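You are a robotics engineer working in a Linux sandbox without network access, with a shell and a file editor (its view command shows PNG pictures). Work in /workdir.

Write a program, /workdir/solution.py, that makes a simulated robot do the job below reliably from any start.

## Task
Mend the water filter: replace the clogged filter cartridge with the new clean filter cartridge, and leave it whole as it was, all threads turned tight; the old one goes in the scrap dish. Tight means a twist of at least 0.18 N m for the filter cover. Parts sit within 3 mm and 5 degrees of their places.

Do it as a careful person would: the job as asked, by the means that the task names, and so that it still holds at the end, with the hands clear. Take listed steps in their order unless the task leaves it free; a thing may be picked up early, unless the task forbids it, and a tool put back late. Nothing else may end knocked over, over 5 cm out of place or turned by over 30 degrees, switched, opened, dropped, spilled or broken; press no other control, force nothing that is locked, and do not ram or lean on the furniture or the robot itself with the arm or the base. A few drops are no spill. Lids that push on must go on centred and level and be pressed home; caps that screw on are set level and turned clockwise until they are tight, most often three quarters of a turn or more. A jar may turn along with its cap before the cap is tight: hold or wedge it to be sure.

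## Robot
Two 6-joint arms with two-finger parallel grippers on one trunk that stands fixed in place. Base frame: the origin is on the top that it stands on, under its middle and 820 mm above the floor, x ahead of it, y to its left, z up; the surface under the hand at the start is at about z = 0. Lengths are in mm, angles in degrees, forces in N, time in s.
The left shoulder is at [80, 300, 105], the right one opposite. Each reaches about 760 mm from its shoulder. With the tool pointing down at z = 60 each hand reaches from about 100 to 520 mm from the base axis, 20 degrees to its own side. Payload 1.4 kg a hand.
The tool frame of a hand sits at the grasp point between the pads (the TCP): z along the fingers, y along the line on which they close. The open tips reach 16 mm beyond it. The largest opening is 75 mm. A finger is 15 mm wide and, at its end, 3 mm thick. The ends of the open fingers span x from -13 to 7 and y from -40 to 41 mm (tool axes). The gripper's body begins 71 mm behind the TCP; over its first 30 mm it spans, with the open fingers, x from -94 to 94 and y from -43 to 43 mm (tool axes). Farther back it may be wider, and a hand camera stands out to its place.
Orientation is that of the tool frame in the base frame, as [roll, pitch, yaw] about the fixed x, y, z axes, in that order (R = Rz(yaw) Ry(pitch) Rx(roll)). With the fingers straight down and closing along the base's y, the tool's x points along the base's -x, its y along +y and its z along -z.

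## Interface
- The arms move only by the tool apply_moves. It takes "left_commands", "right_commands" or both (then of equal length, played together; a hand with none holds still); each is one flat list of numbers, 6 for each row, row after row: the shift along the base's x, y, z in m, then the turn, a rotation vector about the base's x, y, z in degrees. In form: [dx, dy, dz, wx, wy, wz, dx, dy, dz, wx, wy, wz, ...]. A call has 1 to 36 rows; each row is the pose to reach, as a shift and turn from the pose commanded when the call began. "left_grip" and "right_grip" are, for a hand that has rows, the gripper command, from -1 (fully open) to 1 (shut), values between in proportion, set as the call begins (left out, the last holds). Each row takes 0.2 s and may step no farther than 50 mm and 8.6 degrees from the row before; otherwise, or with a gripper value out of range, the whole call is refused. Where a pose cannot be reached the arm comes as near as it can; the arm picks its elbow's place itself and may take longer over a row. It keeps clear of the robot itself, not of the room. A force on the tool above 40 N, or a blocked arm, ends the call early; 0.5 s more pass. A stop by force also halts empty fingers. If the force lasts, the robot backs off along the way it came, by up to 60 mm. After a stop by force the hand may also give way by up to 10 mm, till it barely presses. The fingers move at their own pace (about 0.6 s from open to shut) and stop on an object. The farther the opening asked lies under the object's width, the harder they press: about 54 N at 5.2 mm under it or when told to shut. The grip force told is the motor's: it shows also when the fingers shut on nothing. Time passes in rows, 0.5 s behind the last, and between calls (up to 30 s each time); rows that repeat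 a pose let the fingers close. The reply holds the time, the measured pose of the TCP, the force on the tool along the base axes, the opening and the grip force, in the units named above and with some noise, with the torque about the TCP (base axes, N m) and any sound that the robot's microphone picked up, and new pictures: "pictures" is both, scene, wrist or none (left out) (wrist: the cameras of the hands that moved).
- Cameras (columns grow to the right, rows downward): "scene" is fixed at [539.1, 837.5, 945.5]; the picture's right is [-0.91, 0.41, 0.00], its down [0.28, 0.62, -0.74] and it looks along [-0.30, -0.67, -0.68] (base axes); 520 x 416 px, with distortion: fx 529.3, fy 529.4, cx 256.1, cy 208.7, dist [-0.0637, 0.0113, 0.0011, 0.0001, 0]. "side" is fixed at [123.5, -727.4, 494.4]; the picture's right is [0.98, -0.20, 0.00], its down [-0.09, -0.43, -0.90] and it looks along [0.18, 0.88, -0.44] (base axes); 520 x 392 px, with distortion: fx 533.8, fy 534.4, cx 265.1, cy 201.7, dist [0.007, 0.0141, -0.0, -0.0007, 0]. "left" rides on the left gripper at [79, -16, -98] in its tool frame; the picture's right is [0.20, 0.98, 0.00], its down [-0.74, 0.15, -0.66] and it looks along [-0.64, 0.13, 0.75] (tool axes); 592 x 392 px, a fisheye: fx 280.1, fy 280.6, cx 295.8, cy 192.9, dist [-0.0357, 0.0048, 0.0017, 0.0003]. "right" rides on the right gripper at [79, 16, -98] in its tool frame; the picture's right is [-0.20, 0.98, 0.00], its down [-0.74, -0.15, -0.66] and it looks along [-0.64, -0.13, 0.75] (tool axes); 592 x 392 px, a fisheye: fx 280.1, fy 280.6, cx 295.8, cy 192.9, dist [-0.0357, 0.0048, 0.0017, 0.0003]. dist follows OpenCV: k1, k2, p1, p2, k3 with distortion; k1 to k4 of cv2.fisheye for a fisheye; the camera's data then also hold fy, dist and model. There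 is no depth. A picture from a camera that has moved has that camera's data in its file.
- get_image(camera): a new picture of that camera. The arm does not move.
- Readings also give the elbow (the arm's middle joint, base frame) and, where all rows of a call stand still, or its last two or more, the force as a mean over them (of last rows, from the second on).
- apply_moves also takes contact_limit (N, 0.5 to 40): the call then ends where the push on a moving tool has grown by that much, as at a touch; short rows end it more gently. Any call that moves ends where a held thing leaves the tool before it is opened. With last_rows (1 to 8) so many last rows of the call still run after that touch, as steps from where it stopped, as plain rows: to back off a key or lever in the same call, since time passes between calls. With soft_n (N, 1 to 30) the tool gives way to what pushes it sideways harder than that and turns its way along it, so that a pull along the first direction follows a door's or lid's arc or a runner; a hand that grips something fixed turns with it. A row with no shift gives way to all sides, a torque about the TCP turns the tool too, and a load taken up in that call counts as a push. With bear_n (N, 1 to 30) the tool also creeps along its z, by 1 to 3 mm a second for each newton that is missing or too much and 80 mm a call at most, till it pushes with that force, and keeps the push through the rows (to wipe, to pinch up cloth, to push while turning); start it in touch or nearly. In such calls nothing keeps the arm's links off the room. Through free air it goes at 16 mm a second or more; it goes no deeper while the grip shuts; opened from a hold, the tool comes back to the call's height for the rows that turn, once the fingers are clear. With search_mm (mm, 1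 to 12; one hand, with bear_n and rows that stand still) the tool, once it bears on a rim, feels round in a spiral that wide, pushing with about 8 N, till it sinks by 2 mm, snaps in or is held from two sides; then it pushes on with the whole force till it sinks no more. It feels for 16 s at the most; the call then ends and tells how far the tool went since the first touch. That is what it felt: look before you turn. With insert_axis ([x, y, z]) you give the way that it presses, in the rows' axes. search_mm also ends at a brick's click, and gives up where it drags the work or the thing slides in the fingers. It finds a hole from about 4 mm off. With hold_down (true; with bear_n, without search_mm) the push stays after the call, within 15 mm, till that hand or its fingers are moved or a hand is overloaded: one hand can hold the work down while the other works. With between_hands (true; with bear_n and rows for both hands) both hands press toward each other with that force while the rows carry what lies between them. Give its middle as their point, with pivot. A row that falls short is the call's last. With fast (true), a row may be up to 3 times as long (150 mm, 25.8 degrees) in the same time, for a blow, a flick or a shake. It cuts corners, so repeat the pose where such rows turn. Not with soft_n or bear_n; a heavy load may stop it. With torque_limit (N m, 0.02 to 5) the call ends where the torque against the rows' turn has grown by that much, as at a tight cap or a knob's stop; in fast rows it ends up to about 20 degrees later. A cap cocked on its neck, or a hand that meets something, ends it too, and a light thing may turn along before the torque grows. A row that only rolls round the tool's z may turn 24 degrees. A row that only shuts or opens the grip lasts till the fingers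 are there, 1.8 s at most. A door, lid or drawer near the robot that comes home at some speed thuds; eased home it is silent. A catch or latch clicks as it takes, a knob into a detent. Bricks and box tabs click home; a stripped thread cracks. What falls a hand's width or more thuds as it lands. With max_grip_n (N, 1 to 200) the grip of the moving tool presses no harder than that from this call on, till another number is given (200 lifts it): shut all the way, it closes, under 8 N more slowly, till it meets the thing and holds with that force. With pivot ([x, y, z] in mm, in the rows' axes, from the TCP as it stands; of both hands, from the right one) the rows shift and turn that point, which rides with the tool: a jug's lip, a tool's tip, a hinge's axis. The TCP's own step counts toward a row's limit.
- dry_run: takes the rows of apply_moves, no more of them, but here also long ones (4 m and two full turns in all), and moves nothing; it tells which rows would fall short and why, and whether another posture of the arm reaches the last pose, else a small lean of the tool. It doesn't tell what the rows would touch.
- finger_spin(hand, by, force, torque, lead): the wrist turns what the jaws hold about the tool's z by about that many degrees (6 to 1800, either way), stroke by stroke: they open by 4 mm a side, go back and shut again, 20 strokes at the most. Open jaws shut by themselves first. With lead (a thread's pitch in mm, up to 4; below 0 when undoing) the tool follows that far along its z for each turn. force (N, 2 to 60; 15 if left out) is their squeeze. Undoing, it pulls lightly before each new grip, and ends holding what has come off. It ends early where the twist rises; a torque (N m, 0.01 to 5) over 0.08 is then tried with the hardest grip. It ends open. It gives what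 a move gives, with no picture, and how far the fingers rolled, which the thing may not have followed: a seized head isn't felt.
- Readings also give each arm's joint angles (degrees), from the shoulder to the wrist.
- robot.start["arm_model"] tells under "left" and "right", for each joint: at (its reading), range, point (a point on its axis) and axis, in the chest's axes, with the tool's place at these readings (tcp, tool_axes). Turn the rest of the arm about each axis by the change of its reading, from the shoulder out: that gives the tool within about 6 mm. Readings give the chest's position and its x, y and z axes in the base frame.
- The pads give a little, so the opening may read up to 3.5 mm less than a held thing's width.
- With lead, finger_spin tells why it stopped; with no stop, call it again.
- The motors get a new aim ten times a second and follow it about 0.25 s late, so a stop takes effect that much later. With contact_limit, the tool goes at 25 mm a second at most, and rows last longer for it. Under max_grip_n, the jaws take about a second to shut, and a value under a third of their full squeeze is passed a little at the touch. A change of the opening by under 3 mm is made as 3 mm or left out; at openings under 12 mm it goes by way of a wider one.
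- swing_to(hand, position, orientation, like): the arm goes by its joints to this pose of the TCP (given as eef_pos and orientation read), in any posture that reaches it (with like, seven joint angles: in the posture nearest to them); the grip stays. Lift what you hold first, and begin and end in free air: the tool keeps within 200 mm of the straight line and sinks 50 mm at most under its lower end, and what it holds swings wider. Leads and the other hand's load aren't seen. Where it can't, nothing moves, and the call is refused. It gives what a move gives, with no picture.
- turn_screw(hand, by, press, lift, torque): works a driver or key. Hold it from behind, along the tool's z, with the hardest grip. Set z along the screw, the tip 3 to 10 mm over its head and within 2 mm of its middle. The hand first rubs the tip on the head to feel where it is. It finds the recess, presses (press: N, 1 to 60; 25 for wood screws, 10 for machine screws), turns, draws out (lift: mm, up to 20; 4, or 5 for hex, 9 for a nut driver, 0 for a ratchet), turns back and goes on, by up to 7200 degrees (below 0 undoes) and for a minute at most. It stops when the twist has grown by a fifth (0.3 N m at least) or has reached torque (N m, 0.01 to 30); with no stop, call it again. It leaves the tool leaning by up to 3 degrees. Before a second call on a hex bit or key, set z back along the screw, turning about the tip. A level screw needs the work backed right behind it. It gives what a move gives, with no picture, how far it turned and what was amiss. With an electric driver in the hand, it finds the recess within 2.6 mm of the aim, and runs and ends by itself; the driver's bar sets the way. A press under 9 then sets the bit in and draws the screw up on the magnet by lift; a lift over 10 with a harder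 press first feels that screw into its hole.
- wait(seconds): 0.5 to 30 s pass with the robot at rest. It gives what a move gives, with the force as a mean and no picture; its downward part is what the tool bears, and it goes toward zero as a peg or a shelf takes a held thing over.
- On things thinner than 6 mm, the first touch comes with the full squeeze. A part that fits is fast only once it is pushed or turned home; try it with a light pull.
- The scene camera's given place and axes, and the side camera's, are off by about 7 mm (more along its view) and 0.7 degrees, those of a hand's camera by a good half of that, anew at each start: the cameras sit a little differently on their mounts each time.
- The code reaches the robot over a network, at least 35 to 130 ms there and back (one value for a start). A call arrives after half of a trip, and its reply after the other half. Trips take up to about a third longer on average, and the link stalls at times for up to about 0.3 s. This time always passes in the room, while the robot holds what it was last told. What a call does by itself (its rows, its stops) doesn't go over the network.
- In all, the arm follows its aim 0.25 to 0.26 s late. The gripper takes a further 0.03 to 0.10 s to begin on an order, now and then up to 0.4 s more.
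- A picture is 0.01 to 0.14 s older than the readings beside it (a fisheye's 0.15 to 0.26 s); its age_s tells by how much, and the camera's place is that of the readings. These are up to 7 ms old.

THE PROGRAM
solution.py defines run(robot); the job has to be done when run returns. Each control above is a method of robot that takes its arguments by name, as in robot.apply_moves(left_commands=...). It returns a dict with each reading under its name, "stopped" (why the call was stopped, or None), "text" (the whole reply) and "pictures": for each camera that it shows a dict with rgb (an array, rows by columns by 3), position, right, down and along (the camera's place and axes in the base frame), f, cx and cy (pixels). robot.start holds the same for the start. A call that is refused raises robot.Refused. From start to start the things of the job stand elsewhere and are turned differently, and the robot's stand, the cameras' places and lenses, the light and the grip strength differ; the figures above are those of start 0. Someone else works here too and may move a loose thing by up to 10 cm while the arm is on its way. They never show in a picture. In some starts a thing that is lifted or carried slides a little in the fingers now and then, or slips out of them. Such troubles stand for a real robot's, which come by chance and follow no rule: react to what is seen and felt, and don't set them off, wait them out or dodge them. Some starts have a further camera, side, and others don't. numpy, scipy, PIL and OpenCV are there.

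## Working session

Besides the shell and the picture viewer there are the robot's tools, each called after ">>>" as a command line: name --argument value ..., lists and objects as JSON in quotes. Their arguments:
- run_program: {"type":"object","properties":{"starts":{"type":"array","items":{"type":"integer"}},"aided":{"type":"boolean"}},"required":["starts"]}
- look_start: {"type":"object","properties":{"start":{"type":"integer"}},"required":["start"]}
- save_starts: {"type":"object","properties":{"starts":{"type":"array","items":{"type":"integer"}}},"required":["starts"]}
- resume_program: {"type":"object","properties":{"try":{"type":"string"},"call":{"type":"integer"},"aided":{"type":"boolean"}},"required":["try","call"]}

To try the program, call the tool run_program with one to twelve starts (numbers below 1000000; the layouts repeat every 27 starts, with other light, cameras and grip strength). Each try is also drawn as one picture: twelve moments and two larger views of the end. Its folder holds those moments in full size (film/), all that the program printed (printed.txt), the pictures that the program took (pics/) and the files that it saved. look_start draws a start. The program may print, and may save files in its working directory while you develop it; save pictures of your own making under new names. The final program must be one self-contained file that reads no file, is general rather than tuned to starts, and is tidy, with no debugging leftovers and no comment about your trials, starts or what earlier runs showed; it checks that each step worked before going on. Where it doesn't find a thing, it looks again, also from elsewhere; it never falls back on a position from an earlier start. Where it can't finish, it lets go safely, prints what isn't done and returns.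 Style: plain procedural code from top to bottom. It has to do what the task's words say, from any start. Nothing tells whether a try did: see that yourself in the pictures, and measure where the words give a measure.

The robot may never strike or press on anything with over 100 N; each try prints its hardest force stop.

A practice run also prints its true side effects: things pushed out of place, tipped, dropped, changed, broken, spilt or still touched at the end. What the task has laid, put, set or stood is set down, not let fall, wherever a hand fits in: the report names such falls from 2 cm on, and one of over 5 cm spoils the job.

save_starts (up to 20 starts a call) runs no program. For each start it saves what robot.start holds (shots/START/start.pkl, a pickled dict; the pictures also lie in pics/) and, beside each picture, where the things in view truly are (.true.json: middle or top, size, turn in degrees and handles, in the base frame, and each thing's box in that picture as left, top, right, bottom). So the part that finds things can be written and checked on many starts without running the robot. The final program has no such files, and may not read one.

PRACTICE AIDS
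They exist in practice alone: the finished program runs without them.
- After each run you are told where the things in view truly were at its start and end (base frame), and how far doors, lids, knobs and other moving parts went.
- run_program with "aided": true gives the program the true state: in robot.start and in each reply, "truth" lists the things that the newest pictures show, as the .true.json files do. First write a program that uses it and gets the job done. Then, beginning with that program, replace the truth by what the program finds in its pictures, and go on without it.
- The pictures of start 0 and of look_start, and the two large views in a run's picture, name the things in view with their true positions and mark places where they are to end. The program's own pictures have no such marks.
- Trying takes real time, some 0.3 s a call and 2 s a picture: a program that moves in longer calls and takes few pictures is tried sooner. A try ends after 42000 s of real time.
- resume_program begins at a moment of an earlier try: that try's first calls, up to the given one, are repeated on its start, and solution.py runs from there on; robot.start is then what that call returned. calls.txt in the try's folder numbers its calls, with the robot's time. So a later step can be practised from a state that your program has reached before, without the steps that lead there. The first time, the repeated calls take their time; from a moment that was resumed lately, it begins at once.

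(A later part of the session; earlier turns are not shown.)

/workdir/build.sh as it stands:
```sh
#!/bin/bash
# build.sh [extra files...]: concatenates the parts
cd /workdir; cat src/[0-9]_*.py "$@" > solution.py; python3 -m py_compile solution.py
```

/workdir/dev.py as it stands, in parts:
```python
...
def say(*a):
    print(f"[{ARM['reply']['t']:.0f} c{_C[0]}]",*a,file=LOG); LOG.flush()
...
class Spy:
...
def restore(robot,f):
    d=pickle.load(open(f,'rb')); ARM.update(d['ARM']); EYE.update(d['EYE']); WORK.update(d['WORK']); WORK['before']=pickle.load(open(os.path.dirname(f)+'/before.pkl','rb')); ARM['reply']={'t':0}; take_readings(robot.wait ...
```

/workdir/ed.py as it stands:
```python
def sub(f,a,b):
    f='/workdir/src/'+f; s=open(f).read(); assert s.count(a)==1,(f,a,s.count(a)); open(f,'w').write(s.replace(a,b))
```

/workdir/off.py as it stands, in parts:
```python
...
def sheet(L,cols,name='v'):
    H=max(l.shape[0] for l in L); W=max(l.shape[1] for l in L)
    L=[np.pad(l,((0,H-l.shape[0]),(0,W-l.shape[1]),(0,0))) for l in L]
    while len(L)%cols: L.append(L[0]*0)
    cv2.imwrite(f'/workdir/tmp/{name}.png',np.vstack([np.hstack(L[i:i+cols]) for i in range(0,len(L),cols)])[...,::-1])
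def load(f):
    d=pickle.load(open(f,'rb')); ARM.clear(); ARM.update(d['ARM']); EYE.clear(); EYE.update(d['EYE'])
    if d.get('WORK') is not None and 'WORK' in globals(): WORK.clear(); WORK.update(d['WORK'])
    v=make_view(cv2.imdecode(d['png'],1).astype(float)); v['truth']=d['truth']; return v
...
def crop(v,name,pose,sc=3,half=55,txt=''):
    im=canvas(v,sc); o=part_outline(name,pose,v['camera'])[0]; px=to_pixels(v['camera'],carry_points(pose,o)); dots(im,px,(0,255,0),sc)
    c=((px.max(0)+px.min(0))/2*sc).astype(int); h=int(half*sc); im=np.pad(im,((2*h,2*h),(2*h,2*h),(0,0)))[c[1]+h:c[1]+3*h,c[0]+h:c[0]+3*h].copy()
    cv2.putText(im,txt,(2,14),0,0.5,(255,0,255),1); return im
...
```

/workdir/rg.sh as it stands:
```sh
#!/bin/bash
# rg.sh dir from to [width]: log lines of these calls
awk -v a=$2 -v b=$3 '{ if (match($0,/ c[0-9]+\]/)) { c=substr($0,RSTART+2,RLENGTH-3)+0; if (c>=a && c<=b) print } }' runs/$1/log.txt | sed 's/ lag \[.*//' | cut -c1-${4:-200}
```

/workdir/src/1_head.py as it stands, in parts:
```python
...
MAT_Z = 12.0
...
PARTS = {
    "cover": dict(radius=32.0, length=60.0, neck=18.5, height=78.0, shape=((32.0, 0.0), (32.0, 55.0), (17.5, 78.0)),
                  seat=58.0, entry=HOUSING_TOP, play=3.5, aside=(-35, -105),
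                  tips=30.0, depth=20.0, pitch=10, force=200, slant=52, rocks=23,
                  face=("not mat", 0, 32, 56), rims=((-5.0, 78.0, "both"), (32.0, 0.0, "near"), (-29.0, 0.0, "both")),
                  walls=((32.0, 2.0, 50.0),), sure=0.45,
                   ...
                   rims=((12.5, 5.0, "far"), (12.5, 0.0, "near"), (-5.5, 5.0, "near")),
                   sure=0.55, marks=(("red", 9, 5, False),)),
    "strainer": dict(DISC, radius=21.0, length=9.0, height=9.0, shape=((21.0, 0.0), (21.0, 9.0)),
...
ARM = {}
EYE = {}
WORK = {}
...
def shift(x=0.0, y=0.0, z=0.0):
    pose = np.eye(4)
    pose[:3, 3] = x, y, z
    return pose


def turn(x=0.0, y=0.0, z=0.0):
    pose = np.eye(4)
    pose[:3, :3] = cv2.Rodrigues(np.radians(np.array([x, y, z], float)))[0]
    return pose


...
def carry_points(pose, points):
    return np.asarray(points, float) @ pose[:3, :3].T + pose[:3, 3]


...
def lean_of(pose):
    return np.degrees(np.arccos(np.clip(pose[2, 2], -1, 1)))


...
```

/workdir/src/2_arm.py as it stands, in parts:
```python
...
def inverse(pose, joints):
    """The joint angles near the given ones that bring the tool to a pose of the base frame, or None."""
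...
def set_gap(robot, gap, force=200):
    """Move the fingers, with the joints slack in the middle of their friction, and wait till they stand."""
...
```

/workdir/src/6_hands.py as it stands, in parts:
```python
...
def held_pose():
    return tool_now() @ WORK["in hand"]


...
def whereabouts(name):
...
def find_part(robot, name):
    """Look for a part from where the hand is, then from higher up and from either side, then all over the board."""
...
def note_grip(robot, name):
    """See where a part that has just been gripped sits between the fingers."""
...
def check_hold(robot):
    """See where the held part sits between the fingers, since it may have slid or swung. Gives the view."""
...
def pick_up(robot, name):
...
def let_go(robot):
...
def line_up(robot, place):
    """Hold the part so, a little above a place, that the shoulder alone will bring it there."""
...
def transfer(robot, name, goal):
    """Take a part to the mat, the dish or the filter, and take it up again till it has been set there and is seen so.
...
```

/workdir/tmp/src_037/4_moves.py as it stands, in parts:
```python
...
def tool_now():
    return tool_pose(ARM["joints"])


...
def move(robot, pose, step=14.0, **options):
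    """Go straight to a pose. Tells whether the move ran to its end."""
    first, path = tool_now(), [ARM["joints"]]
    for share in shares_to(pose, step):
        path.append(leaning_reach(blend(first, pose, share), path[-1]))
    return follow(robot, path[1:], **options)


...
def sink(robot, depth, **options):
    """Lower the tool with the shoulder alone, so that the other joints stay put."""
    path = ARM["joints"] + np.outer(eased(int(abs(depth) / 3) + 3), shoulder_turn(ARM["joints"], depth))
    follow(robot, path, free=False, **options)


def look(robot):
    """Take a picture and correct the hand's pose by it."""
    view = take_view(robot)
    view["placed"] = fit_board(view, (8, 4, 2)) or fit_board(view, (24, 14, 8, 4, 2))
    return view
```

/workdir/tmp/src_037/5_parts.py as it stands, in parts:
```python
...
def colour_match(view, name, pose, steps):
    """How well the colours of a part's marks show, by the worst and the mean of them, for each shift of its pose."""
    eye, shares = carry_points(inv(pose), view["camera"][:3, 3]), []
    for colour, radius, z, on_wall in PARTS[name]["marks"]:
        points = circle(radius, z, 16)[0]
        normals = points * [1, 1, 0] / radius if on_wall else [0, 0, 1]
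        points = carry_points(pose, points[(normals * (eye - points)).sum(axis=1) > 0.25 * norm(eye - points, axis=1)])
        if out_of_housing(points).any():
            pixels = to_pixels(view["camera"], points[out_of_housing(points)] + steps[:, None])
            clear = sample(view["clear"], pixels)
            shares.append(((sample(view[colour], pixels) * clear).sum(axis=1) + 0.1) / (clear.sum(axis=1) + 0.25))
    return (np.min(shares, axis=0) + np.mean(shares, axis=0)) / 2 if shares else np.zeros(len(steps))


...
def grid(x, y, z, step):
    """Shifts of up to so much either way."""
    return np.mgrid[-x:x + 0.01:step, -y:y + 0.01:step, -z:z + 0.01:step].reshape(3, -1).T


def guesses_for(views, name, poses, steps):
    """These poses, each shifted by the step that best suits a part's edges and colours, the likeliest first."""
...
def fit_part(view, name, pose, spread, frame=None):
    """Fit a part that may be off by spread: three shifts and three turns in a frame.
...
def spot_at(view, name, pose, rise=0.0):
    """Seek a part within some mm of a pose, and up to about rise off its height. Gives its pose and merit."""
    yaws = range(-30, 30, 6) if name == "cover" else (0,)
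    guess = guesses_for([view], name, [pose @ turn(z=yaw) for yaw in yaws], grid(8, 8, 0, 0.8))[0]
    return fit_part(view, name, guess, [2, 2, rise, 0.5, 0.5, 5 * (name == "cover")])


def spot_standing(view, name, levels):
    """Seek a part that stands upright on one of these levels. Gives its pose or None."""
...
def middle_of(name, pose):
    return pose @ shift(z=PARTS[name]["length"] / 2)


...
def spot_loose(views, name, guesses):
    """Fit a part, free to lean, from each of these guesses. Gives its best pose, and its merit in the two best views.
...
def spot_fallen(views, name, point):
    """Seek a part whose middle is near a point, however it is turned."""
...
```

```bash
cd /workdir; ls runs/037_start3002/pics | tail -4; cat runs/037_start3002/pics/431_right.json 2>/dev/null | head -c 900; echo; grep -n "gripped\|MOVED\|NOTE\|SLIP" runs/038_start3002/log.txt | cut -c1-170
```

```text
530_right.json
530_right.png
534_right.json
534_right.png
{"position": [229.7, -68.8, 217.3], "right": [-0.5599, 0.8285, 0.0115], "down": [0.5456, 0.3581, 0.7576], "along": [0.6235, 0.4305, -0.6526], "f": 280.1, "cx": 295.8, "cy": 192.9, "fy": 280.6, "dist": [-0.0357, 0.0048, 0.0017, 0.0003], "model": "fisheye", "age_s": 0.229}
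8:[15 c9] NOTE review new cartridge [  50.18 -108.85   12.  ]
84:[264 c131] gripped cover 63.0 [ 6.19 -0.49 45.91] 0.19
103:[286 c149] MOVED cover mat [ -26.17 -105.3    12.  ] 0
128:[325 c179] gripped gasket 24.4 [-0.01  0.18 16.45] 0.12
148:[351 c201] MOVED gasket mat [-54.66  74.55  12.  ] 0
158:[372 c218] gripped strainer 40.9 [-0.37 -0.03 17.78] 0.12
177:[394 c236] MOVED strainer mat [-47.25 133.58  12.  ] 0
188:[414 c252] gripped old cartridge 40.9 [30.11  0.42 50.08] -0.09
232:[466 c288] MOVED old cartridge dish [-40.21 265.91  16.  ] 1
241:[487 c302] gripped new cartridge 41.0 [ 3.23  0.07 57.02] 0.28
305:[557 c356] MOVED new cartridge filter [-0.64 -0.82 30.37] 1
319:[584 c377] gripped strainer 40.7 [ 1.48 -0.08 18.25] 0.29
355:[620 c405] MOVED strainer filter [-0.72 -0.45 90.66] 0
383:[666 c440] gripped gasket 21.7 [ 0.76 -0.15 18.6 ] 0.45
414:[702 c469] MOVED gasket filter [ -1.21  -0.58 100.05] 0
428:[728 c489] gripped cover 63.1 [ 6.7  -0.4  48.24] 0.07
466:[767 c519] MOVED cover filter [-0.39 -0.21 60.07] 1
```

```bash
cd /workdir && ./rg.sh 038_start3002 425 469 210 | grep -v "follow\|trim" | sed 's/clogged:[^ ]* [^ ]* [^ ]*//; s/housing:.*//' | cut -c1-200
```

```text
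[666 c440] view 69 by note_grip tool [-54.7  73.5  30.6] gap 21.7 clean:[311, -19, 68]t0 mesh strainer:[311, -19, 95]t0 gasket:[250, 50, 15]t0 cover:[296, -125, 51]t0  
[666 c440] gripped gasket 21.7 [ 0.76 -0.15 18.6 ] 0.45
[670 c443] view 70 by check_hold tool [-55.1  72.4 149. ] gap 21.7 clean:[311, -19, 68]t0 mesh strainer:[311, -19, 95]t0 gasket:[250, 49, 134]t1 cover:[296, -125, 51]t0  
[670 c443] hold gasket [ 0.34 -0.13 19.47] 0.43 [-1.06 -0.51 21.36] 0.43 1.4
[673 c446] view 71 by check_hold tool [ -2.7  -2.6 150. ] gap 21.7 clean:[311, -19, 68]t0 mesh strainer:[311, -19, 95]t0 gasket:[310, -21, 132]t0 cover:[296, -125, 51]t0  
[673 c446] hold gasket [ 0.35 -0.13 19.46] 0.38 [-1.68 -0.66 22.13] 0.43 3.0
[673 c446] miss [-1.28 -1.17 19.  ] 1.7710180881678823
[676 c449] view 72 by check_hold tool [ -4.3  -2.6 128.5] gap 21.7 clean:[311, -19, 68]t0 mesh strainer:[311, -19, 95]t0 gasket:[310, -21, 112]t1 cover:[296, -125, 51]t0  
[676 c449] hold gasket [ 0.34 -0.21 19.33] 0.43 [ 0.52 -0.2  19.19] 0.45 1.2
[676 c449] miss [-1.22 -1.51 -1.71] 1.3783289454526524
[688 c458] view 73 by check_hold tool [ -2.2  -1.4 127.4] gap 21.7 clean:[311, -19, 68]t0 mesh strainer:[311, -19, 95]t0 gasket:[312, -19, 112]t2 cover:[296, -125, 51]t0  
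[688 c458] hold gasket [ 0.56 -0.15 19.18] 0.3 [-1.23 -0.57 21.54] 0.33 2.5
[688 c458] miss [ 0.32  0.03 -1.36] 0.3788930465863914
[692 c460] sunk to [-0.38 -1.21 98.73] [-1.6, -1.5, 3.6]
[692 c460] release [-0.38 -1.21 98.73] [-1.6, -1.5, 3.6]
[702 c469] view 74 by find_part tool [ -2.4  -2.7 139. ] gap 39.1 clean:[311, -19, 68]t0 mesh strainer:[311, -18, 95]t0 gasket:[311, -19, 102]t0 cover:[296, -125, 51]t0  
[702 c469] spot gasket -> [ -1.2  -0.6 100. ]r[ 0. -0. -0.]
[702 c469] MOVED gasket filter [ -1.21  -0.58 100.05] 0
```

```bash
cd /workdir && cat > t44.py <<'E'
from off import *
import off
off.say=lambda *a:print('   ',*a)
run='runs/037_start3002'
F=sorted(glob.glob(f'{run}/pics/*_right.png'),key=lambda f:int(f.split('/')[-1].split('_')[0]))
C=[int(l.split()[0]) for l in open(f'{run}/calls.txt') if 'get_image' in l]; F=dict(zip(C,F[-len(C):]))
load('runs/038_start3002/w055.pkl')
class R:
    def get_image(s,camera): return {'pictures':{'right':{'rgb':cv2.imread(s.f)[...,::-1]}}}
r=R()
def go(c,gap):
    r.f=F[c]; j=json.load(open(r.f[:-3]+'json')); u,_,v=np.linalg.svd(np.array([j['right'],j['down'],j['along']]).T); cam=shift(*j['position']); cam[:3,:3]=u@v
    ARM['joints']=inverse(cam@inv(EYE['mount']),ARM['at']); ARM['gap']=gap; print(c,'tool',tool_now()[:3,3])
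print([c for c in C if 280<c<400])
if __name__=='__main__':
    WORK['held']=None
    for c in [c for c in C if 280<c<379]:
        go(c,56); v=look(r); print('    ->',tool_now()[:3,3],v['share'],*[(n[:3],p[:3,3],round(m,2)) for n in ('new cartridge','strainer') for p,m in [spot_at(v,n,shift(z=PARTS[n]['seat']),2)] if m>0])
    WORK['at']['gasket']=spot_standing(v,'gasket',(MAT_Z,)); print(WORK['at']['gasket'][:3,3])
    go(379,22.5); note_grip(r,'gasket'); L=[]
    for c in (382,385,388):
        go(c,22.5); v=check_hold(r); p,m=spot_at(v,'strainer',shift(z=90),0); print('    ->',tool_now()[:3,3],v['share'],'held',held_pose()[:3,3],'strainer',p[:3,3],round(m,2))
        L+=[crop(v,'gasket',held_pose(),5,40),crop(v,'strainer',shift(-.7,-.6,90),4,50)]
    sheet(L[::2]+L[1::2],3)
E
python3 t44.py
```

```text
[285, 290, 293, 296, 299, 306, 309, 318, 327, 333, 336, 339, 342, 345, 348, 351, 360, 369, 379, 382, 385, 388, 399]
285 tool [  50.51 -108.83  114.35]
    -> [  50.66 -108.83  113.59] (np.int64(164), 221)
290 tool [  48.42 -108.82   71.74]
    -> [  48.66 -109.53   71.89] (np.int64(155), 211)
293 tool [  50.   -109.6   175.35]
    -> [  49.82 -109.01  174.79] (np.int64(160), 218)
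296 tool [ -1.3   -0.77 173.85]
    -> [ -1.23  -1.17 175.26] (np.int64(158), 282)
299 tool [ -1.44  -2.48 127.34]
    -> [ -1.53  -2.11 127.36] (np.int64(151), 272)
306 tool [ -1.11  -0.78 127.52]
    -> [ -0.8   -0.59 127.19] (np.int64(148), 271)
309 tool [  0.22  -0.12 109.84]
    -> [  0.04  -0.05 109.82] (np.int64(145), 262)
318 tool [ -1.37  -1.94 133.18]
    -> [ -1.45  -1.46 133.23] (np.int64(170), 271) ('new', array([-1.01, -0.68, 30.54]), np.float64(0.38))
327 tool [-49.33 131.51  53.48]
    -> [-49.36 131.34  51.56] (np.int64(102), 177)
333 tool [-48.42 130.33  30.32]
    -> [-49.38 130.96  30.33] (np.int64(72), 142)
336 tool [-48.52 132.03 141.78]
    -> [-49.16 132.23 141.  ] (np.int64(104), 193) ('new', array([-0.72,  0.05, 29.45]), np.float64(0.42))
339 tool [-50.   131.24 151.74]
    -> [-49.94 130.76 152.19] (np.int64(102), 196) ('new', array([-1.19, -0.05, 29.89]), np.float64(0.37))
342 tool [ -2.2   -0.09 146.95]
    -> [ -2.2    0.68 147.61] (np.int64(152), 272) ('new', array([-1.65, -0.8 , 31.38]), np.float64(0.11))
345 tool [ -3.    -2.23 127.69]
    -> [ -3.39  -2.53 127.46] (np.int64(153), 273)
348 tool [ -5.55  -3.03 128.83]
    -> [ -4.95  -3.84 129.15] (np.int64(158), 275)
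351 tool [ -3.35  -1.46 125.7 ]
    -> [ -2.69  -1.86 126.46] (np.int64(150), 272)
360 tool [ -3.07  -1.26 128.13]
    -> [ -2.3   -1.36 128.35] (np.int64(168), 270) ('str', array([-1.24, -0.37, 90.56]), np.float64(0.26))
369 tool [-56.59  74.26  50.57]
    -> [-58.07  74.74  49.31] (np.int64(134), 213) ('str', array([-1.35, -0.19, 90.47]), np.float64(0.31))
[-55.53  75.68  12.  ]
379 tool [-57.    74.98  29.51]
    gripped gasket 22.5 [-0.3  -0.1  17.59] 0.38
382 tool [-56.66  75.31 145.29]
    hold gasket [-0.75 -0.05 18.35] 0.4 [-2.43 -0.47 20.57] 0.4 1.9
    -> [-57.26  75.3  145.21] (np.int64(157), 243) held [-55.66  77.4  127.03] strainer [-0.71 -0.22 90.  ] 0.31
385 tool [ -2.26  -0.62 147.13]
    hold gasket [-0.66 -0.02 18.35] 0.4 [-2.75 -0.48 21.02] 0.4 3.2
    -> [ -3.04  -0.39 147.6 ] (np.int64(182), 283) held [ -1.36   1.   129.37] strainer [-1.1  -0.26 90.  ] 0.2
388 tool [ -3.46  -1.63 127.54]
    hold gasket [-0.56 -0.02 18.14] 0.35 [-2.09 -0.43 20.12] 0.35 1.7
    -> [ -3.24  -1.82 127.52] (np.int64(185), 276) held [ -1.45  -0.32 109.52] strainer [-1.03 -0.33 90.  ] 0.11
```

View /workdir/tmp/v.png

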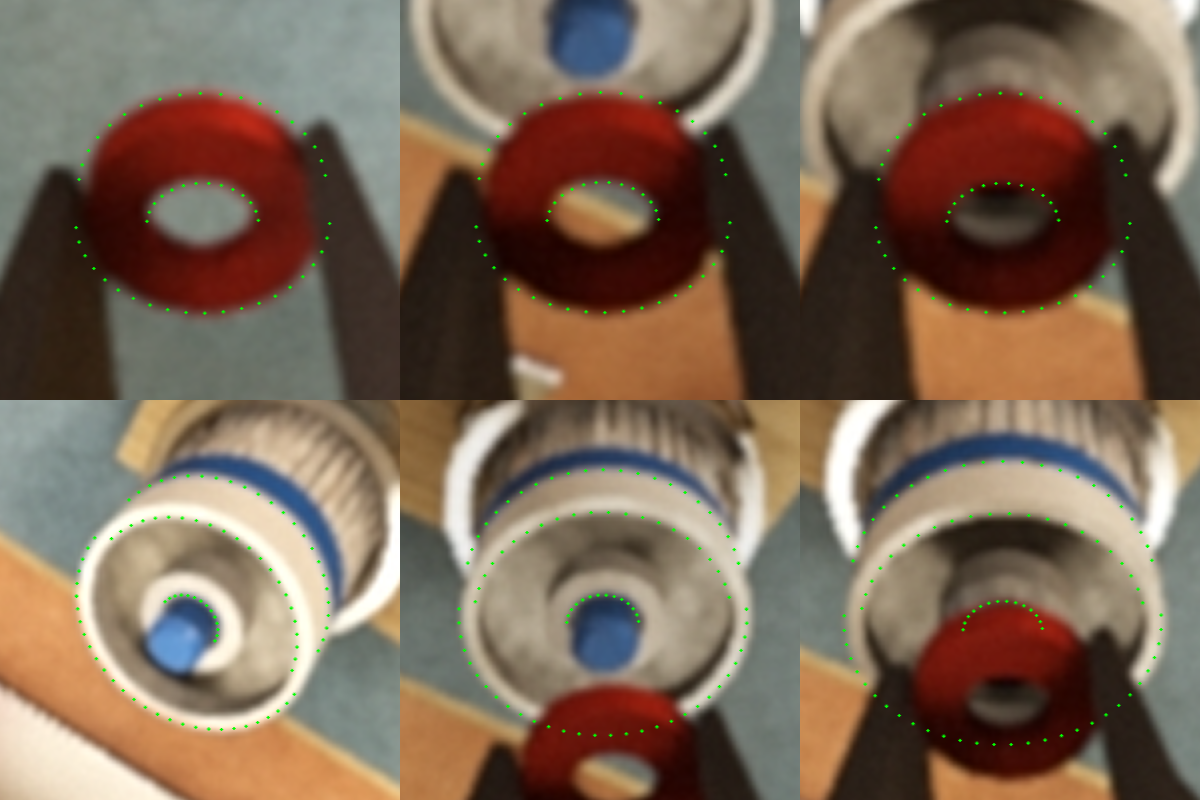

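```bash
cd /workdir && cat > solution.py <<'E'
def run(robot):
    s=robot.start
    print(s['t'],s['right_eef_pos'],s['right_joint angles'],s['right_finger_gap'],s['right_contact_force'])
    g=robot.get_image(camera='right')
    print([(x['name'],x['centre'],x.get('tilt')) for x in g['truth'] if any(w in x['name'] for w in ('gasket','strainer','clean f'))])
E
```

```text
(no output)
```

>>> resume_program --try "037_start3002" --call 387 --aided true

```text
start 3002: the program ran to its end; ended at 590 s after 1 calls; force stops 0; side effects: filter gasket is still touched; picture: runs/039_start3002/film.png
truly, at the start (base frame, mm): clean filter cartridge middle [373.0, -121.0, 50.0], turned -84.0 degrees; filter cover middle [312.0, -18.0, 88.0], turned -84.0 degrees; filter scrap top [242.0, 248.0, 16.0], turned -84.0 degrees; roller heater switch middle [426.0, 342.0, 28.0], turned to -0.0 degrees (shut 0.0, open 50.0); rechargeable cell middle [420.0, -333.0, 8.0], turned -64.0 degrees; curling wand switch middle [315.0, -343.0, 44.0], turned to -0.0 degrees (shut 0.0, open 50.0); wax heat dial middle [414.0, 190.0, 40.0], turned to 0.0 degrees (shut 0.0, open 140.0); roller heater lid middle [487.0, 424.0, 102.0], turned to -0.0 degrees (shut 0.0, open 95.0); wax warmer middle [501.0, 199.0, 38.0], turned -84.0 degrees; curling wand middle [330.0, -442.0, 18.0], turned -84.0 degrees; sprung minus contact middle [544.0, -329.0, 24.0], slid to -0.0 (shut 0.0, open 4.0); roller heater middle [488.0, 424.0, 35.0], turned -84.0 degrees; battery charger middle [557.0, -328.0, 14.0], turned -84.0 degrees; curling wand cord middle [570.0, -233.0, 49.0]; scrap dish middle [242.0, 248.0, 22.0], turned -84.0 degrees; hair dryer switch middle [312.0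, 454.0, 48.0], turned to -0.0 degrees (shut 0.0, open 50.0)
truly, at the end (base frame, mm): clean filter cartridge middle [311.0, -19.0, 68.0], turned -65.0 degrees; mesh strainer middle [311.0, -19.0, 95.0], turned -78.0 degrees; filter gasket middle [310.0, -19.0, 112.0], turned -76.0 degrees; filter cover middle [294.0, -126.0, 51.0], turned 71.0 degrees; clogged filter cartridge middle [240.0, 241.0, 54.0], turned -47.0 degrees; filter scrap top [242.0, 248.0, 16.0], turned -84.0 degrees; water filter housing middle [312.0, -18.0, 38.0], turned -82.0 degrees; water filter work board middle [300.0, 53.0, 15.0], turned -84.0 degrees; hair dryer switch middle [312.0, 454.0, 48.0], turned to -0.0 degrees (shut 0.0, open 50.0); hair dryer middle [298.0, 420.0, 36.0], turned -84.0 degrees; roller heater lid middle [487.0, 424.0, 102.0], turned to -0.0 degrees (shut 0.0, open 95.0); roller heater switch middle [426.0, 342.0, 28.0], turned to -0.0 degrees (shut 0.0, open 50.0); hot roller middle [313.0, 512.0, 30.0], turned 96.0 degrees; scrap dish middle [242.0, 248.0, 22.0], turned -84.0 degrees; wax heat dial middle [414.0, 190.0, 40.0], turned to 0.0 degrees (shut 0.0, open 140.0); nail lamp button middle [557.0, -62.0, 109.0], slid to -0.0 (shut 0.0, open 3.0)
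truly, parts that move: roller heater switch turns from 0 (shut) to 50 (open) degrees: -0 at the start, -0 to -0 on the way, -0 at the end; curling wand switch turns from 0 (shut) to 50 (open) degrees: -0 at the start, -0 to -0 on the way, -0 at the end; wax heat dial turns from 0 (shut) to 140 (open) degrees: 0 at the start, 0 to 0 on the way, 0 at the end; roller heater lid turns from 0 (shut) to 95 (open) degrees: -0 at the start, -0 to -0 on the way, -0 at the end; sprung minus contact slides from 0 (shut) to 4 (open) mm: -0 at the start, -0 to -0 on the way, -0 at the end; hair dryer switch turns from 0 (shut) to 50 (open) degrees: -0 at the start, -0 to -0 on the way, -0 at the end; lavender oil bottle pump slides from 0 (shut) to 14 (open) mm: -0 at the start, -0 to -0 on the way, -0 at the end; cleaner start button slides from 0 (shut) to 3 (open) mm: -0 at the start, -0 to -0 on the way, -0 at the end
589.4 [307.4, -15.1, 131.0] [49.3, 26.3, 0.0, 69.8, 75.7, 91.6, 3.5] 22.5 [2.7, 3.1, 2.1]
[('clean filter cartridge', [311.0, -19.0, 68.0], 0), ('mesh strainer', [311.0, -19.0, 95.0], 0), ('filter gasket', [310.0, -19.0, 112.0], 1)]
```

>>> resume_program --try "037_start3002" --call 390 --aided true

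```text
start 3002: the program ran to its end; ended at 593 s after 1 calls; force stops 0; side effects: filter gasket is still touched; picture: runs/040_start3002/film.png
truly, at the start (base frame, mm): clean filter cartridge middle [373.0, -121.0, 50.0], turned -84.0 degrees; filter cover middle [312.0, -18.0, 88.0], turned -84.0 degrees; filter scrap top [242.0, 248.0, 16.0], turned -84.0 degrees; roller heater switch middle [426.0, 342.0, 28.0], turned to -0.0 degrees (shut 0.0, open 50.0); rechargeable cell middle [420.0, -333.0, 8.0], turned -64.0 degrees; curling wand switch middle [315.0, -343.0, 44.0], turned to -0.0 degrees (shut 0.0, open 50.0); wax heat dial middle [414.0, 190.0, 40.0], turned to 0.0 degrees (shut 0.0, open 140.0); roller heater lid middle [487.0, 424.0, 102.0], turned to -0.0 degrees (shut 0.0, open 95.0); wax warmer middle [501.0, 199.0, 38.0], turned -84.0 degrees; curling wand middle [330.0, -442.0, 18.0], turned -84.0 degrees; sprung minus contact middle [544.0, -329.0, 24.0], slid to -0.0 (shut 0.0, open 4.0); roller heater middle [488.0, 424.0, 35.0], turned -84.0 degrees; battery charger middle [557.0, -328.0, 14.0], turned -84.0 degrees; curling wand cord middle [570.0, -233.0, 49.0]; scrap dish middle [242.0, 248.0, 22.0], turned -84.0 degrees; hair dryer switch middle [312.0, 454.0, 48.0], turned to -0.0 degrees (shut 0.0, open 50.0)
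truly, at the end (base frame, mm): clean filter cartridge middle [311.0, -19.0, 68.0], turned -65.0 degrees; mesh strainer middle [311.0, -19.0, 94.0], turned -78.0 degrees; filter gasket middle [311.0, -19.0, 101.0], turned -77.0 degrees; filter cover middle [294.0, -126.0, 51.0], turned 71.0 degrees; clogged filter cartridge middle [240.0, 241.0, 54.0], turned -47.0 degrees; filter scrap top [242.0, 248.0, 16.0], turned -84.0 degrees; water filter housing middle [312.0, -18.0, 38.0], turned -82.0 degrees; water filter work board middle [300.0, 53.0, 15.0], turned -84.0 degrees; hair dryer switch middle [312.0, 454.0, 48.0], turned to -0.0 degrees (shut 0.0, open 50.0); hair dryer middle [298.0, 420.0, 36.0], turned -84.0 degrees; roller heater lid middle [487.0, 424.0, 102.0], turned to -0.0 degrees (shut 0.0, open 95.0); roller heater switch middle [426.0, 342.0, 28.0], turned to -0.0 degrees (shut 0.0, open 50.0); hot roller middle [313.0, 512.0, 30.0], turned 96.0 degrees; wax heat dial middle [414.0, 190.0, 40.0], turned to 0.0 degrees (shut 0.0, open 140.0); scrap dish middle [242.0, 248.0, 22.0], turned -84.0 degrees; nail lamp button middle [557.0, -62.0, 109.0], slid to -0.0 (shut 0.0, open 3.0)
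truly, parts that move: roller heater switch turns from 0 (shut) to 50 (open) degrees: -0 at the start, -0 to -0 on the way, -0 at the end; curling wand switch turns from 0 (shut) to 50 (open) degrees: -0 at the start, -0 to -0 on the way, -0 at the end; wax heat dial turns from 0 (shut) to 140 (open) degrees: 0 at the start, 0 to 0 on the way, 0 at the end; roller heater lid turns from 0 (shut) to 95 (open) degrees: -0 at the start, -0 to -0 on the way, -0 at the end; sprung minus contact slides from 0 (shut) to 4 (open) mm: -0 at the start, -0 to -0 on the way, -0 at the end; hair dryer switch turns from 0 (shut) to 50 (open) degrees: -0 at the start, -0 to -0 on the way, -0 at the end; nail lamp button slides from 0 (shut) to 3 (open) mm: -0 at the start, -0 to -0 on the way, -0 at the end
593.3 [307.0, -14.3, 118.3] [49.4, 28.3, 0.0, 70.0, 75.7, 91.6, 3.5] 24.4 [-3.3, -4.3, 2.0]
[('clean filter cartridge', [311.0, -19.0, 68.0], 0), ('mesh strainer', [311.0, -19.0, 94.0], 0), ('filter gasket', [311.0, -19.0, 101.0], 0)]
```

>>> resume_program --try "037_start3002" --call 392 --aided true

```text
start 3002: the program ran to its end; ended at 596 s after 1 calls; force stops 0; side effects: filter gasket is still touched; picture: runs/041_start3002/film.png
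truly, at the start (base frame, mm): clean filter cartridge middle [373.0, -121.0, 50.0], turned -84.0 degrees; filter cover middle [312.0, -18.0, 88.0], turned -84.0 degrees; filter scrap top [242.0, 248.0, 16.0], turned -84.0 degrees; roller heater switch middle [426.0, 342.0, 28.0], turned to -0.0 degrees (shut 0.0, open 50.0); rechargeable cell middle [420.0, -333.0, 8.0], turned -64.0 degrees; curling wand switch middle [315.0, -343.0, 44.0], turned to -0.0 degrees (shut 0.0, open 50.0); wax heat dial middle [414.0, 190.0, 40.0], turned to 0.0 degrees (shut 0.0, open 140.0); roller heater lid middle [487.0, 424.0, 102.0], turned to -0.0 degrees (shut 0.0, open 95.0); wax warmer middle [501.0, 199.0, 38.0], turned -84.0 degrees; curling wand middle [330.0, -442.0, 18.0], turned -84.0 degrees; sprung minus contact middle [544.0, -329.0, 24.0], slid to -0.0 (shut 0.0, open 4.0); roller heater middle [488.0, 424.0, 35.0], turned -84.0 degrees; battery charger middle [557.0, -328.0, 14.0], turned -84.0 degrees; curling wand cord middle [570.0, -233.0, 49.0]; scrap dish middle [242.0, 248.0, 22.0], turned -84.0 degrees; hair dryer switch middle [312.0, 454.0, 48.0], turned to -0.0 degrees (shut 0.0, open 50.0)
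truly, at the end (base frame, mm): clean filter cartridge middle [311.0, -19.0, 68.0], turned -65.0 degrees; mesh strainer middle [311.0, -19.0, 95.0], turned -78.0 degrees; filter gasket middle [318.0, -16.0, 107.0], turned -119.0 degrees; filter cover middle [294.0, -126.0, 51.0], turned 71.0 degrees; clogged filter cartridge middle [240.0, 241.0, 54.0], turned -47.0 degrees; filter scrap top [242.0, 248.0, 16.0], turned -84.0 degrees; water filter housing middle [312.0, -18.0, 38.0], turned -82.0 degrees; water filter work board middle [300.0, 53.0, 15.0], turned -84.0 degrees; hair dryer switch middle [312.0, 454.0, 48.0], turned to -0.0 degrees (shut 0.0, open 50.0); hair dryer middle [298.0, 420.0, 36.0], turned -84.0 degrees; roller heater lid middle [487.0, 424.0, 102.0], turned to -0.0 degrees (shut 0.0, open 95.0); roller heater switch middle [426.0, 342.0, 28.0], turned to -0.0 degrees (shut 0.0, open 50.0); hot roller middle [313.0, 512.0, 30.0], turned 96.0 degrees; wax heat dial middle [414.0, 190.0, 40.0], turned to 0.0 degrees (shut 0.0, open 140.0); scrap dish middle [242.0, 248.0, 22.0], turned -84.0 degrees; nail lamp button middle [557.0, -62.0, 109.0], slid to -0.0 (shut 0.0, open 3.0)
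truly, parts that move: roller heater switch turns from 0 (shut) to 50 (open) degrees: -0 at the start, -0 to -0 on the way, -0 at the end; curling wand switch turns from 0 (shut) to 50 (open) degrees: -0 at the start, -0 to -0 on the way, -0 at the end; wax heat dial turns from 0 (shut) to 140 (open) degrees: 0 at the start, 0 to 0 on the way, 0 at the end; roller heater lid turns from 0 (shut) to 95 (open) degrees: -0 at the start, -0 to -0 on the way, -0 at the end; sprung minus contact slides from 0 (shut) to 4 (open) mm: -0 at the start, -0 to -0 on the way, -0 at the end; hair dryer switch turns from 0 (shut) to 50 (open) degrees: -0 at the start, -0 to -0 on the way, -0 at the end; nail lamp button slides from 0 (shut) to 3 (open) mm: -0 at the start, -0 to -0 on the way, -0 at the end
595.6 [306.5, -14.0, 119.2] [49.5, 28.2, 0.0, 69.9, 75.8, 91.5, 3.5] 28.3 [-1.0, -1.9, -0.3]
[('clean filter cartridge', [311.0, -19.0, 68.0], 0), ('mesh strainer', [311.0, -19.0, 95.0], 0), ('filter gasket', [318.0, -16.0, 107.0], 50)]
```

>>> resume_program --try "037_start3002" --call 394 --aided true

```text
start 3002: the program ran to its end; ended at 599 s after 1 calls; force stops 0; side effects: none; picture: runs/042_start3002/film.png
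truly, at the start (base frame, mm): clean filter cartridge middle [373.0, -121.0, 50.0], turned -84.0 degrees; filter cover middle [312.0, -18.0, 88.0], turned -84.0 degrees; filter scrap top [242.0, 248.0, 16.0], turned -84.0 degrees; roller heater switch middle [426.0, 342.0, 28.0], turned to -0.0 degrees (shut 0.0, open 50.0); rechargeable cell middle [420.0, -333.0, 8.0], turned -64.0 degrees; curling wand switch middle [315.0, -343.0, 44.0], turned to -0.0 degrees (shut 0.0, open 50.0); wax heat dial middle [414.0, 190.0, 40.0], turned to 0.0 degrees (shut 0.0, open 140.0); roller heater lid middle [487.0, 424.0, 102.0], turned to -0.0 degrees (shut 0.0, open 95.0); wax warmer middle [501.0, 199.0, 38.0], turned -84.0 degrees; curling wand middle [330.0, -442.0, 18.0], turned -84.0 degrees; sprung minus contact middle [544.0, -329.0, 24.0], slid to -0.0 (shut 0.0, open 4.0); roller heater middle [488.0, 424.0, 35.0], turned -84.0 degrees; battery charger middle [557.0, -328.0, 14.0], turned -84.0 degrees; curling wand cord middle [570.0, -233.0, 49.0]; scrap dish middle [242.0, 248.0, 22.0], turned -84.0 degrees; hair dryer switch middle [312.0, 454.0, 48.0], turned to -0.0 degrees (shut 0.0, open 50.0)
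truly, at the end (base frame, mm): clean filter cartridge middle [311.0, -19.0, 68.0], turned -65.0 degrees; mesh strainer middle [311.0, -19.0, 95.0], turned -78.0 degrees; filter gasket middle [315.0, -15.0, 104.0], turned -113.0 degrees; filter cover middle [294.0, -126.0, 51.0], turned 71.0 degrees; clogged filter cartridge middle [240.0, 241.0, 54.0], turned -47.0 degrees; filter scrap top [242.0, 248.0, 16.0], turned -84.0 degrees; water filter housing middle [312.0, -18.0, 38.0], turned -82.0 degrees; water filter work board middle [300.0, 53.0, 15.0], turned -84.0 degrees; hair dryer switch middle [312.0, 454.0, 48.0], turned to -0.0 degrees (shut 0.0, open 50.0); hair dryer middle [298.0, 420.0, 36.0], turned -84.0 degrees; roller heater lid middle [487.0, 424.0, 102.0], turned to -0.0 degrees (shut 0.0, open 95.0); roller heater switch middle [426.0, 342.0, 28.0], turned to -0.0 degrees (shut 0.0, open 50.0); hot roller middle [313.0, 512.0, 30.0], turned 96.0 degrees; wax heat dial middle [414.0, 190.0, 40.0], turned to 0.0 degrees (shut 0.0, open 140.0); scrap dish middle [242.0, 248.0, 22.0], turned -84.0 degrees; nail lamp button middle [557.0, -62.0, 109.0], slid to -0.0 (shut 0.0, open 3.0)
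truly, parts that move: roller heater switch turns from 0 (shut) to 50 (open) degrees: -0 at the start, -0 to -0 on the way, -0 at the end; curling wand switch turns from 0 (shut) to 50 (open) degrees: -0 at the start, -0 to -0 on the way, -0 at the end; wax heat dial turns from 0 (shut) to 140 (open) degrees: 0 at the start, 0 to 0 on the way, 0 at the end; roller heater lid turns from 0 (shut) to 95 (open) degrees: -0 at the start, -0 to -0 on the way, -0 at the end; sprung minus contact slides from 0 (shut) to 4 (open) mm: -0 at the start, -0 to -0 on the way, -0 at the end; hair dryer switch turns from 0 (shut) to 50 (open) degrees: -0 at the start, -0 to -0 on the way, -0 at the end; nail lamp button slides from 0 (shut) to 3 (open) mm: -0 at the start, -0 to -0 on the way, -0 at the end
598.5 [305.8, -13.7, 125.7] [49.6, 27.3, 0.0, 69.7, 75.9, 91.5, 3.5] 28.3 [1.0, 0.3, -0.3]
[('clean filter cartridge', [311.0, -19.0, 68.0], 0), ('mesh strainer', [311.0, -19.0, 95.0], 0), ('filter gasket', [315.0, -15.0, 104.0], 46)]
```

```bash
cd /workdir && python3 - <<'E'
import cv2,glob,numpy as np
L=[]
for r in ('039','040','041','042'):
    f=sorted(glob.glob(f'runs/{r}_start3002/pics/*_right.png'))[-1]
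    L.append(cv2.resize(cv2.imread(f)[110:230,235:355],None,fx=3,fy=3,interpolation=cv2.INTER_CUBIC))
cv2.imwrite('tmp/v.png',np.hstack(L))
E
cat e9.py; grep -h -A3 "sunk to \[[^]]* \(9[7-9]\|10[0-2]\)\.[0-9 ]*\]" runs/034_start27*/log.txt | grep "sunk" | cut -c1-120
```

```text
def run(robot):
    robot=Spy(robot); restore(robot,'/workdir/runs/034_start2713/w061.pkl')
    for k in range(10):
        transfer(robot,'gasket','filter'); transfer(robot,'gasket','mat')
        if k%3==0: confirm(robot,'strainer','filter')
[666 c438] sunk to [ -1.15  -1.34 100.81] [-1.9, -3.0, 2.9]
[823 c560] sunk to [-1.1  -1.09 98.6 ] [-2.5, -2.4, 2.9]
[617 c413] sunk to [-1.12 -0.61 97.97] [-2.8, -2.5, 4.4]
[552 c366] sunk to [-0.84 -1.52 97.73] [-2.3, -2.6, 3.4]
[589 c390] sunk to [-1.22 -1.11 97.31] [-1.0, -1.7, 3.9]
[828 c538] sunk to [ -0.94  -1.3  100.59] [-2.0, -1.7, 3.2]
[598 c410] sunk to [-0.2  -1.88 97.69] [-2.4, -2.7, 2.3]
[582 c392] sunk to [-0.78 -1.04 97.75] [-2.9, -3.0, 2.7]
[597 c379] sunk to [-1.91 -0.35 99.97] [-2.7, -1.6, 4.0]
[612 c419] sunk to [-0.34 -1.64 98.32] [-3.1, -2.5, 2.1]
[557 c375] sunk to [-1.55 -0.68 97.62] [-3.2, -2.0, 3.1]
[570 c383] sunk to [-1.7  -1.45 98.5 ] [-3.1, -2.1, 3.2]
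[606 c394] sunk to [-0.81 -0.62 98.8 ] [-1.9, -1.3, 2.8]
[624 c404] sunk to [-1.74 -0.63 98.45] [-1.2, -0.3, 3.7]
```

View /workdir/tmp/v.png

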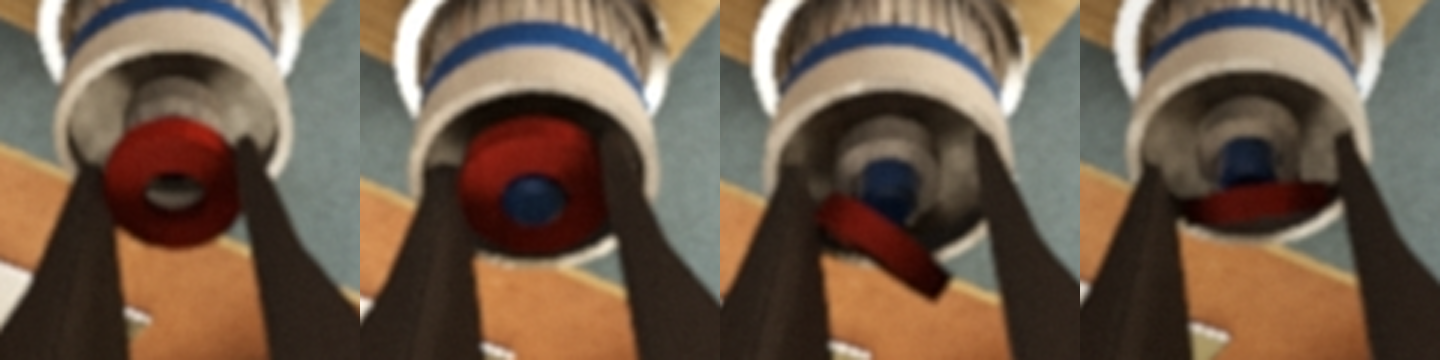

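```bash
cd /workdir && cat > t45.py <<'E'
from t44 import *
WORK['held']=None; name='gasket'; V={}
for c in [c for c in C if 398<c<440]:
    go(c,39 if c<411 else 75); V[c]=look(r)
views=[V[c] for c in (433,436,439)]
pose,m=spot_fallen(views,name,(0,0,105)); print(middle_of(name,pose)[:3,3],lean_of(pose),m); L=[]
true=shift(2.9,2.7,104)@turn(z=45)@turn(y=46)@shift(z=-2.5)
p2,m2=spot_loose(views,name,guesses_for(views,name,[middle_of(name,true)@turn(*by)@shift(z=-2.5) for by in grid(10,10,0,10)],grid(3,3,3,1))); print(middle_of(name,p2)[:3,3],lean_of(p2),m2)
for P in (pose,p2):
  for v in views:
    p,mm=fit_part(v,name,P,[4,4,4,8,8,0],middle_of(name,P)); L.append(crop(v,name,P,7,25,f'{mm:.2f} {v["debug"][0]:.2f} {v["debug"][1]:.2f}'))
sheet(L,3)
E
python3 t45.py | tail -2
```

```text
[ -2.62  -0.99 107.44] 20.252449887229815 -0.03329839273235505
[  5.55   1.91 103.37] 44.25954406732784 -2.6
```

View /workdir/tmp/v.png

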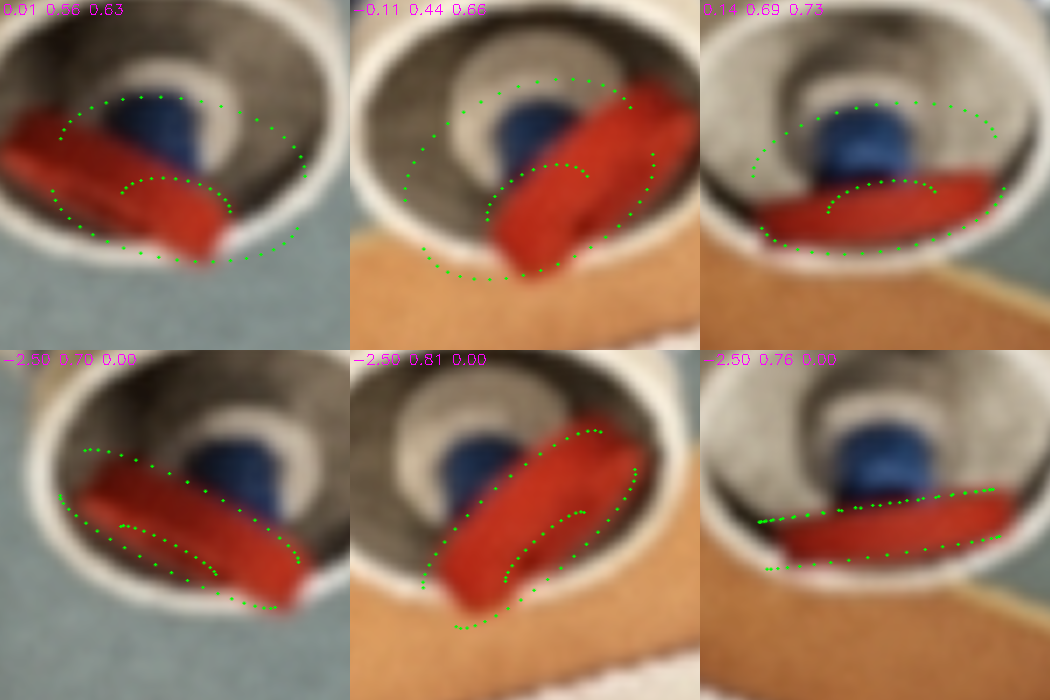

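```bash
cd /workdir && python3 - <<'E'
from ed import sub
sub('5_parts.py','''        normals = points * [1, 1, 0] / radius if on_wall else [0, 0, 1]
        points = carry_points(pose, points[(normals * (eye - points)).sum(axis=1) > 0.25 * norm(eye - points, axis=1)])
''','''        if PARTS[name]["neck"]:
            normals = points * [1, 1, 0] / radius if on_wall else [0, 0, 1]
            points = points[(normals * (eye - points)).sum(axis=1) > 0.25 * norm(eye - points, axis=1)]
        points = carry_points(pose, points)
''')
sub('1_head.py','marks=(("red", 9, 5, False),)','marks=(("red", 9, 3.5, False),)')
E
python3 t45.py | tail -2
cat > solution.py <<'E'
def show(robot,tag):
    s=robot.wait(seconds=0.5); g=robot.get_image(camera='right')
    print(tag,s['right_eef_pos'],s['right_finger_gap'],s['right_finger_force'],s['right_contact_force'],[(x['centre'],x.get('tilt')) for x in g['truth'] if any(w in x['name'] for w in ('gasket','strainer'))])
def run(robot):
    robot.apply_moves(right_commands=[0,0,0.009,0,0,0]*3,right_grip=1-2*28.5/75,max_grip_n=200); show(robot,'open')
E
```

```text
[  6.81   4.82 100.68] 44.20118144596191 0.20891399874450714
[  5.45   1.83 103.49] 44.251446523608315 0.16497175141242934
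```

>>> resume_program --try "037_start3002" --call 390 --aided true

```text
start 3002: the program ran to its end; ended at 596 s after 3 calls; force stops 0; side effects: none; picture: runs/043_start3002/film.png
truly, at the start (base frame, mm): clean filter cartridge middle [373.0, -121.0, 50.0], turned -84.0 degrees; filter cover middle [312.0, -18.0, 88.0], turned -84.0 degrees; filter scrap top [242.0, 248.0, 16.0], turned -84.0 degrees; roller heater switch middle [426.0, 342.0, 28.0], turned to -0.0 degrees (shut 0.0, open 50.0); rechargeable cell middle [420.0, -333.0, 8.0], turned -64.0 degrees; curling wand switch middle [315.0, -343.0, 44.0], turned to -0.0 degrees (shut 0.0, open 50.0); wax heat dial middle [414.0, 190.0, 40.0], turned to 0.0 degrees (shut 0.0, open 140.0); roller heater lid middle [487.0, 424.0, 102.0], turned to -0.0 degrees (shut 0.0, open 95.0); wax warmer middle [501.0, 199.0, 38.0], turned -84.0 degrees; curling wand middle [330.0, -442.0, 18.0], turned -84.0 degrees; sprung minus contact middle [544.0, -329.0, 24.0], slid to -0.0 (shut 0.0, open 4.0); roller heater middle [488.0, 424.0, 35.0], turned -84.0 degrees; battery charger middle [557.0, -328.0, 14.0], turned -84.0 degrees; curling wand cord middle [570.0, -233.0, 49.0]; scrap dish middle [242.0, 248.0, 22.0], turned -84.0 degrees; hair dryer switch middle [312.0, 454.0, 48.0], turned to -0.0 degrees (shut 0.0, open 50.0)
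truly, at the end (base frame, mm): clean filter cartridge middle [311.0, -19.0, 68.0], turned -65.0 degrees; mesh strainer middle [312.0, -19.0, 95.0], turned -78.0 degrees; filter gasket middle [311.0, -20.0, 102.0], turned -77.0 degrees; filter cover middle [294.0, -126.0, 51.0], turned 71.0 degrees; clogged filter cartridge middle [240.0, 241.0, 54.0], turned -47.0 degrees; filter scrap top [242.0, 248.0, 16.0], turned -84.0 degrees; water filter housing middle [312.0, -18.0, 38.0], turned -82.0 degrees; water filter work board middle [300.0, 53.0, 15.0], turned -84.0 degrees; hair dryer switch middle [312.0, 454.0, 48.0], turned to -0.0 degrees (shut 0.0, open 50.0); hair dryer middle [298.0, 420.0, 36.0], turned -84.0 degrees; roller heater lid middle [487.0, 424.0, 102.0], turned to -0.0 degrees (shut 0.0, open 95.0); roller heater switch middle [426.0, 342.0, 28.0], turned to -0.0 degrees (shut 0.0, open 50.0); hot roller middle [313.0, 512.0, 30.0], turned 96.0 degrees; wax heat dial middle [414.0, 190.0, 40.0], turned to 0.0 degrees (shut 0.0, open 140.0); scrap dish middle [242.0, 248.0, 22.0], turned -84.0 degrees; nail lamp button middle [557.0, -62.0, 109.0], slid to -0.0 (shut 0.0, open 3.0)
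truly, parts that move: roller heater switch turns from 0 (shut) to 50 (open) degrees: -0 at the start, -0 to -0 on the way, -0 at the end; curling wand switch turns from 0 (shut) to 50 (open) degrees: -0 at the start, -0 to -0 on the way, -0 at the end; wax heat dial turns from 0 (shut) to 140 (open) degrees: 0 at the start, 0 to 0 on the way, 0 at the end; roller heater lid turns from 0 (shut) to 95 (open) degrees: -0 at the start, -0 to -0 on the way, -0 at the end; sprung minus contact slides from 0 (shut) to 4 (open) mm: -0 at the start, -0 to -0 on the way, -0 at the end; hair dryer switch turns from 0 (shut) to 50 (open) degrees: -0 at the start, -0 to -0 on the way, -0 at the end; nail lamp button slides from 0 (shut) to 3 (open) mm: -0 at the start, -0 to -0 on the way, -0 at the end
open [306.0, -14.1, 118.5] 28.3 0.1 [-4.3, -4.2, -3.0] [([312.0, -19.0, 95.0], 0), ([311.0, -20.0, 102.0], 0)]
```

```bash
cd /workdir && cat > e10.py <<'E'
import random, traceback
_rng=random.Random(5)
def tr(robot,w):
    return [(x['centre'],x.get('tilt')) for x in robot.get_image(camera='right')['truth'] if w in x['name']]
def run(robot):
    robot=Spy(robot); restore(robot,'/workdir/runs/038_start3002/w074.pkl'); axis=WORK['at']['new cartridge'][:2,3]
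    try:
        for k in range(40):
            try:
                pick_up(robot,'gasket'); move(robot,shift(z=24)@tool_now()); check_hold(robot); line_up(robot,(*axis,104))
                press=_rng.choice([4,6,8]); sink(robot,held_pose()[2,3]-99+press); g=ARM['gap']; f=ARM['reply']['right_contact_force']
                if k%2: set_gap(robot,0,2)
                say('CYCLE','AB'[k%2],press,g,f,ARM['gap'],ARM['reply']['right_finger_force'])
            except Slipped: say('SLIPPED in cycle')
            let_go(robot); find_part(robot,'gasket'); say('RESULT',whereabouts('gasket'))
            if whereabouts('gasket')!='filter': transfer(robot,'gasket','filter')
        for k in range(8):
            try:
                pick_up(robot,'gasket'); move(robot,shift(z=24)@tool_now()); check_hold(robot); a=np.radians(45+135*k); d=_rng.uniform(5,9)*np.array([np.cos(a),np.sin(a)])
                line_up(robot,(*axis+d,108)); say('CHAOS drop gasket',held_pose()[:3,3])
            except Slipped: say('SLIPPED in cycle')
            let_go(robot); find_part(robot,'gasket'); say('FOUND gasket',whereabouts('gasket'),middle_of('gasket',WORK['at']['gasket'])[:3,3],round(lean_of(WORK['at']['gasket'])))
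            if whereabouts('gasket')!='filter': transfer(robot,'gasket','filter')
    except Trouble as e: say('FAILED gasket',repr(e),traceback.format_exc()[-900:])
E
./build.sh dev.py e10.py
```

```text
(no output)
```

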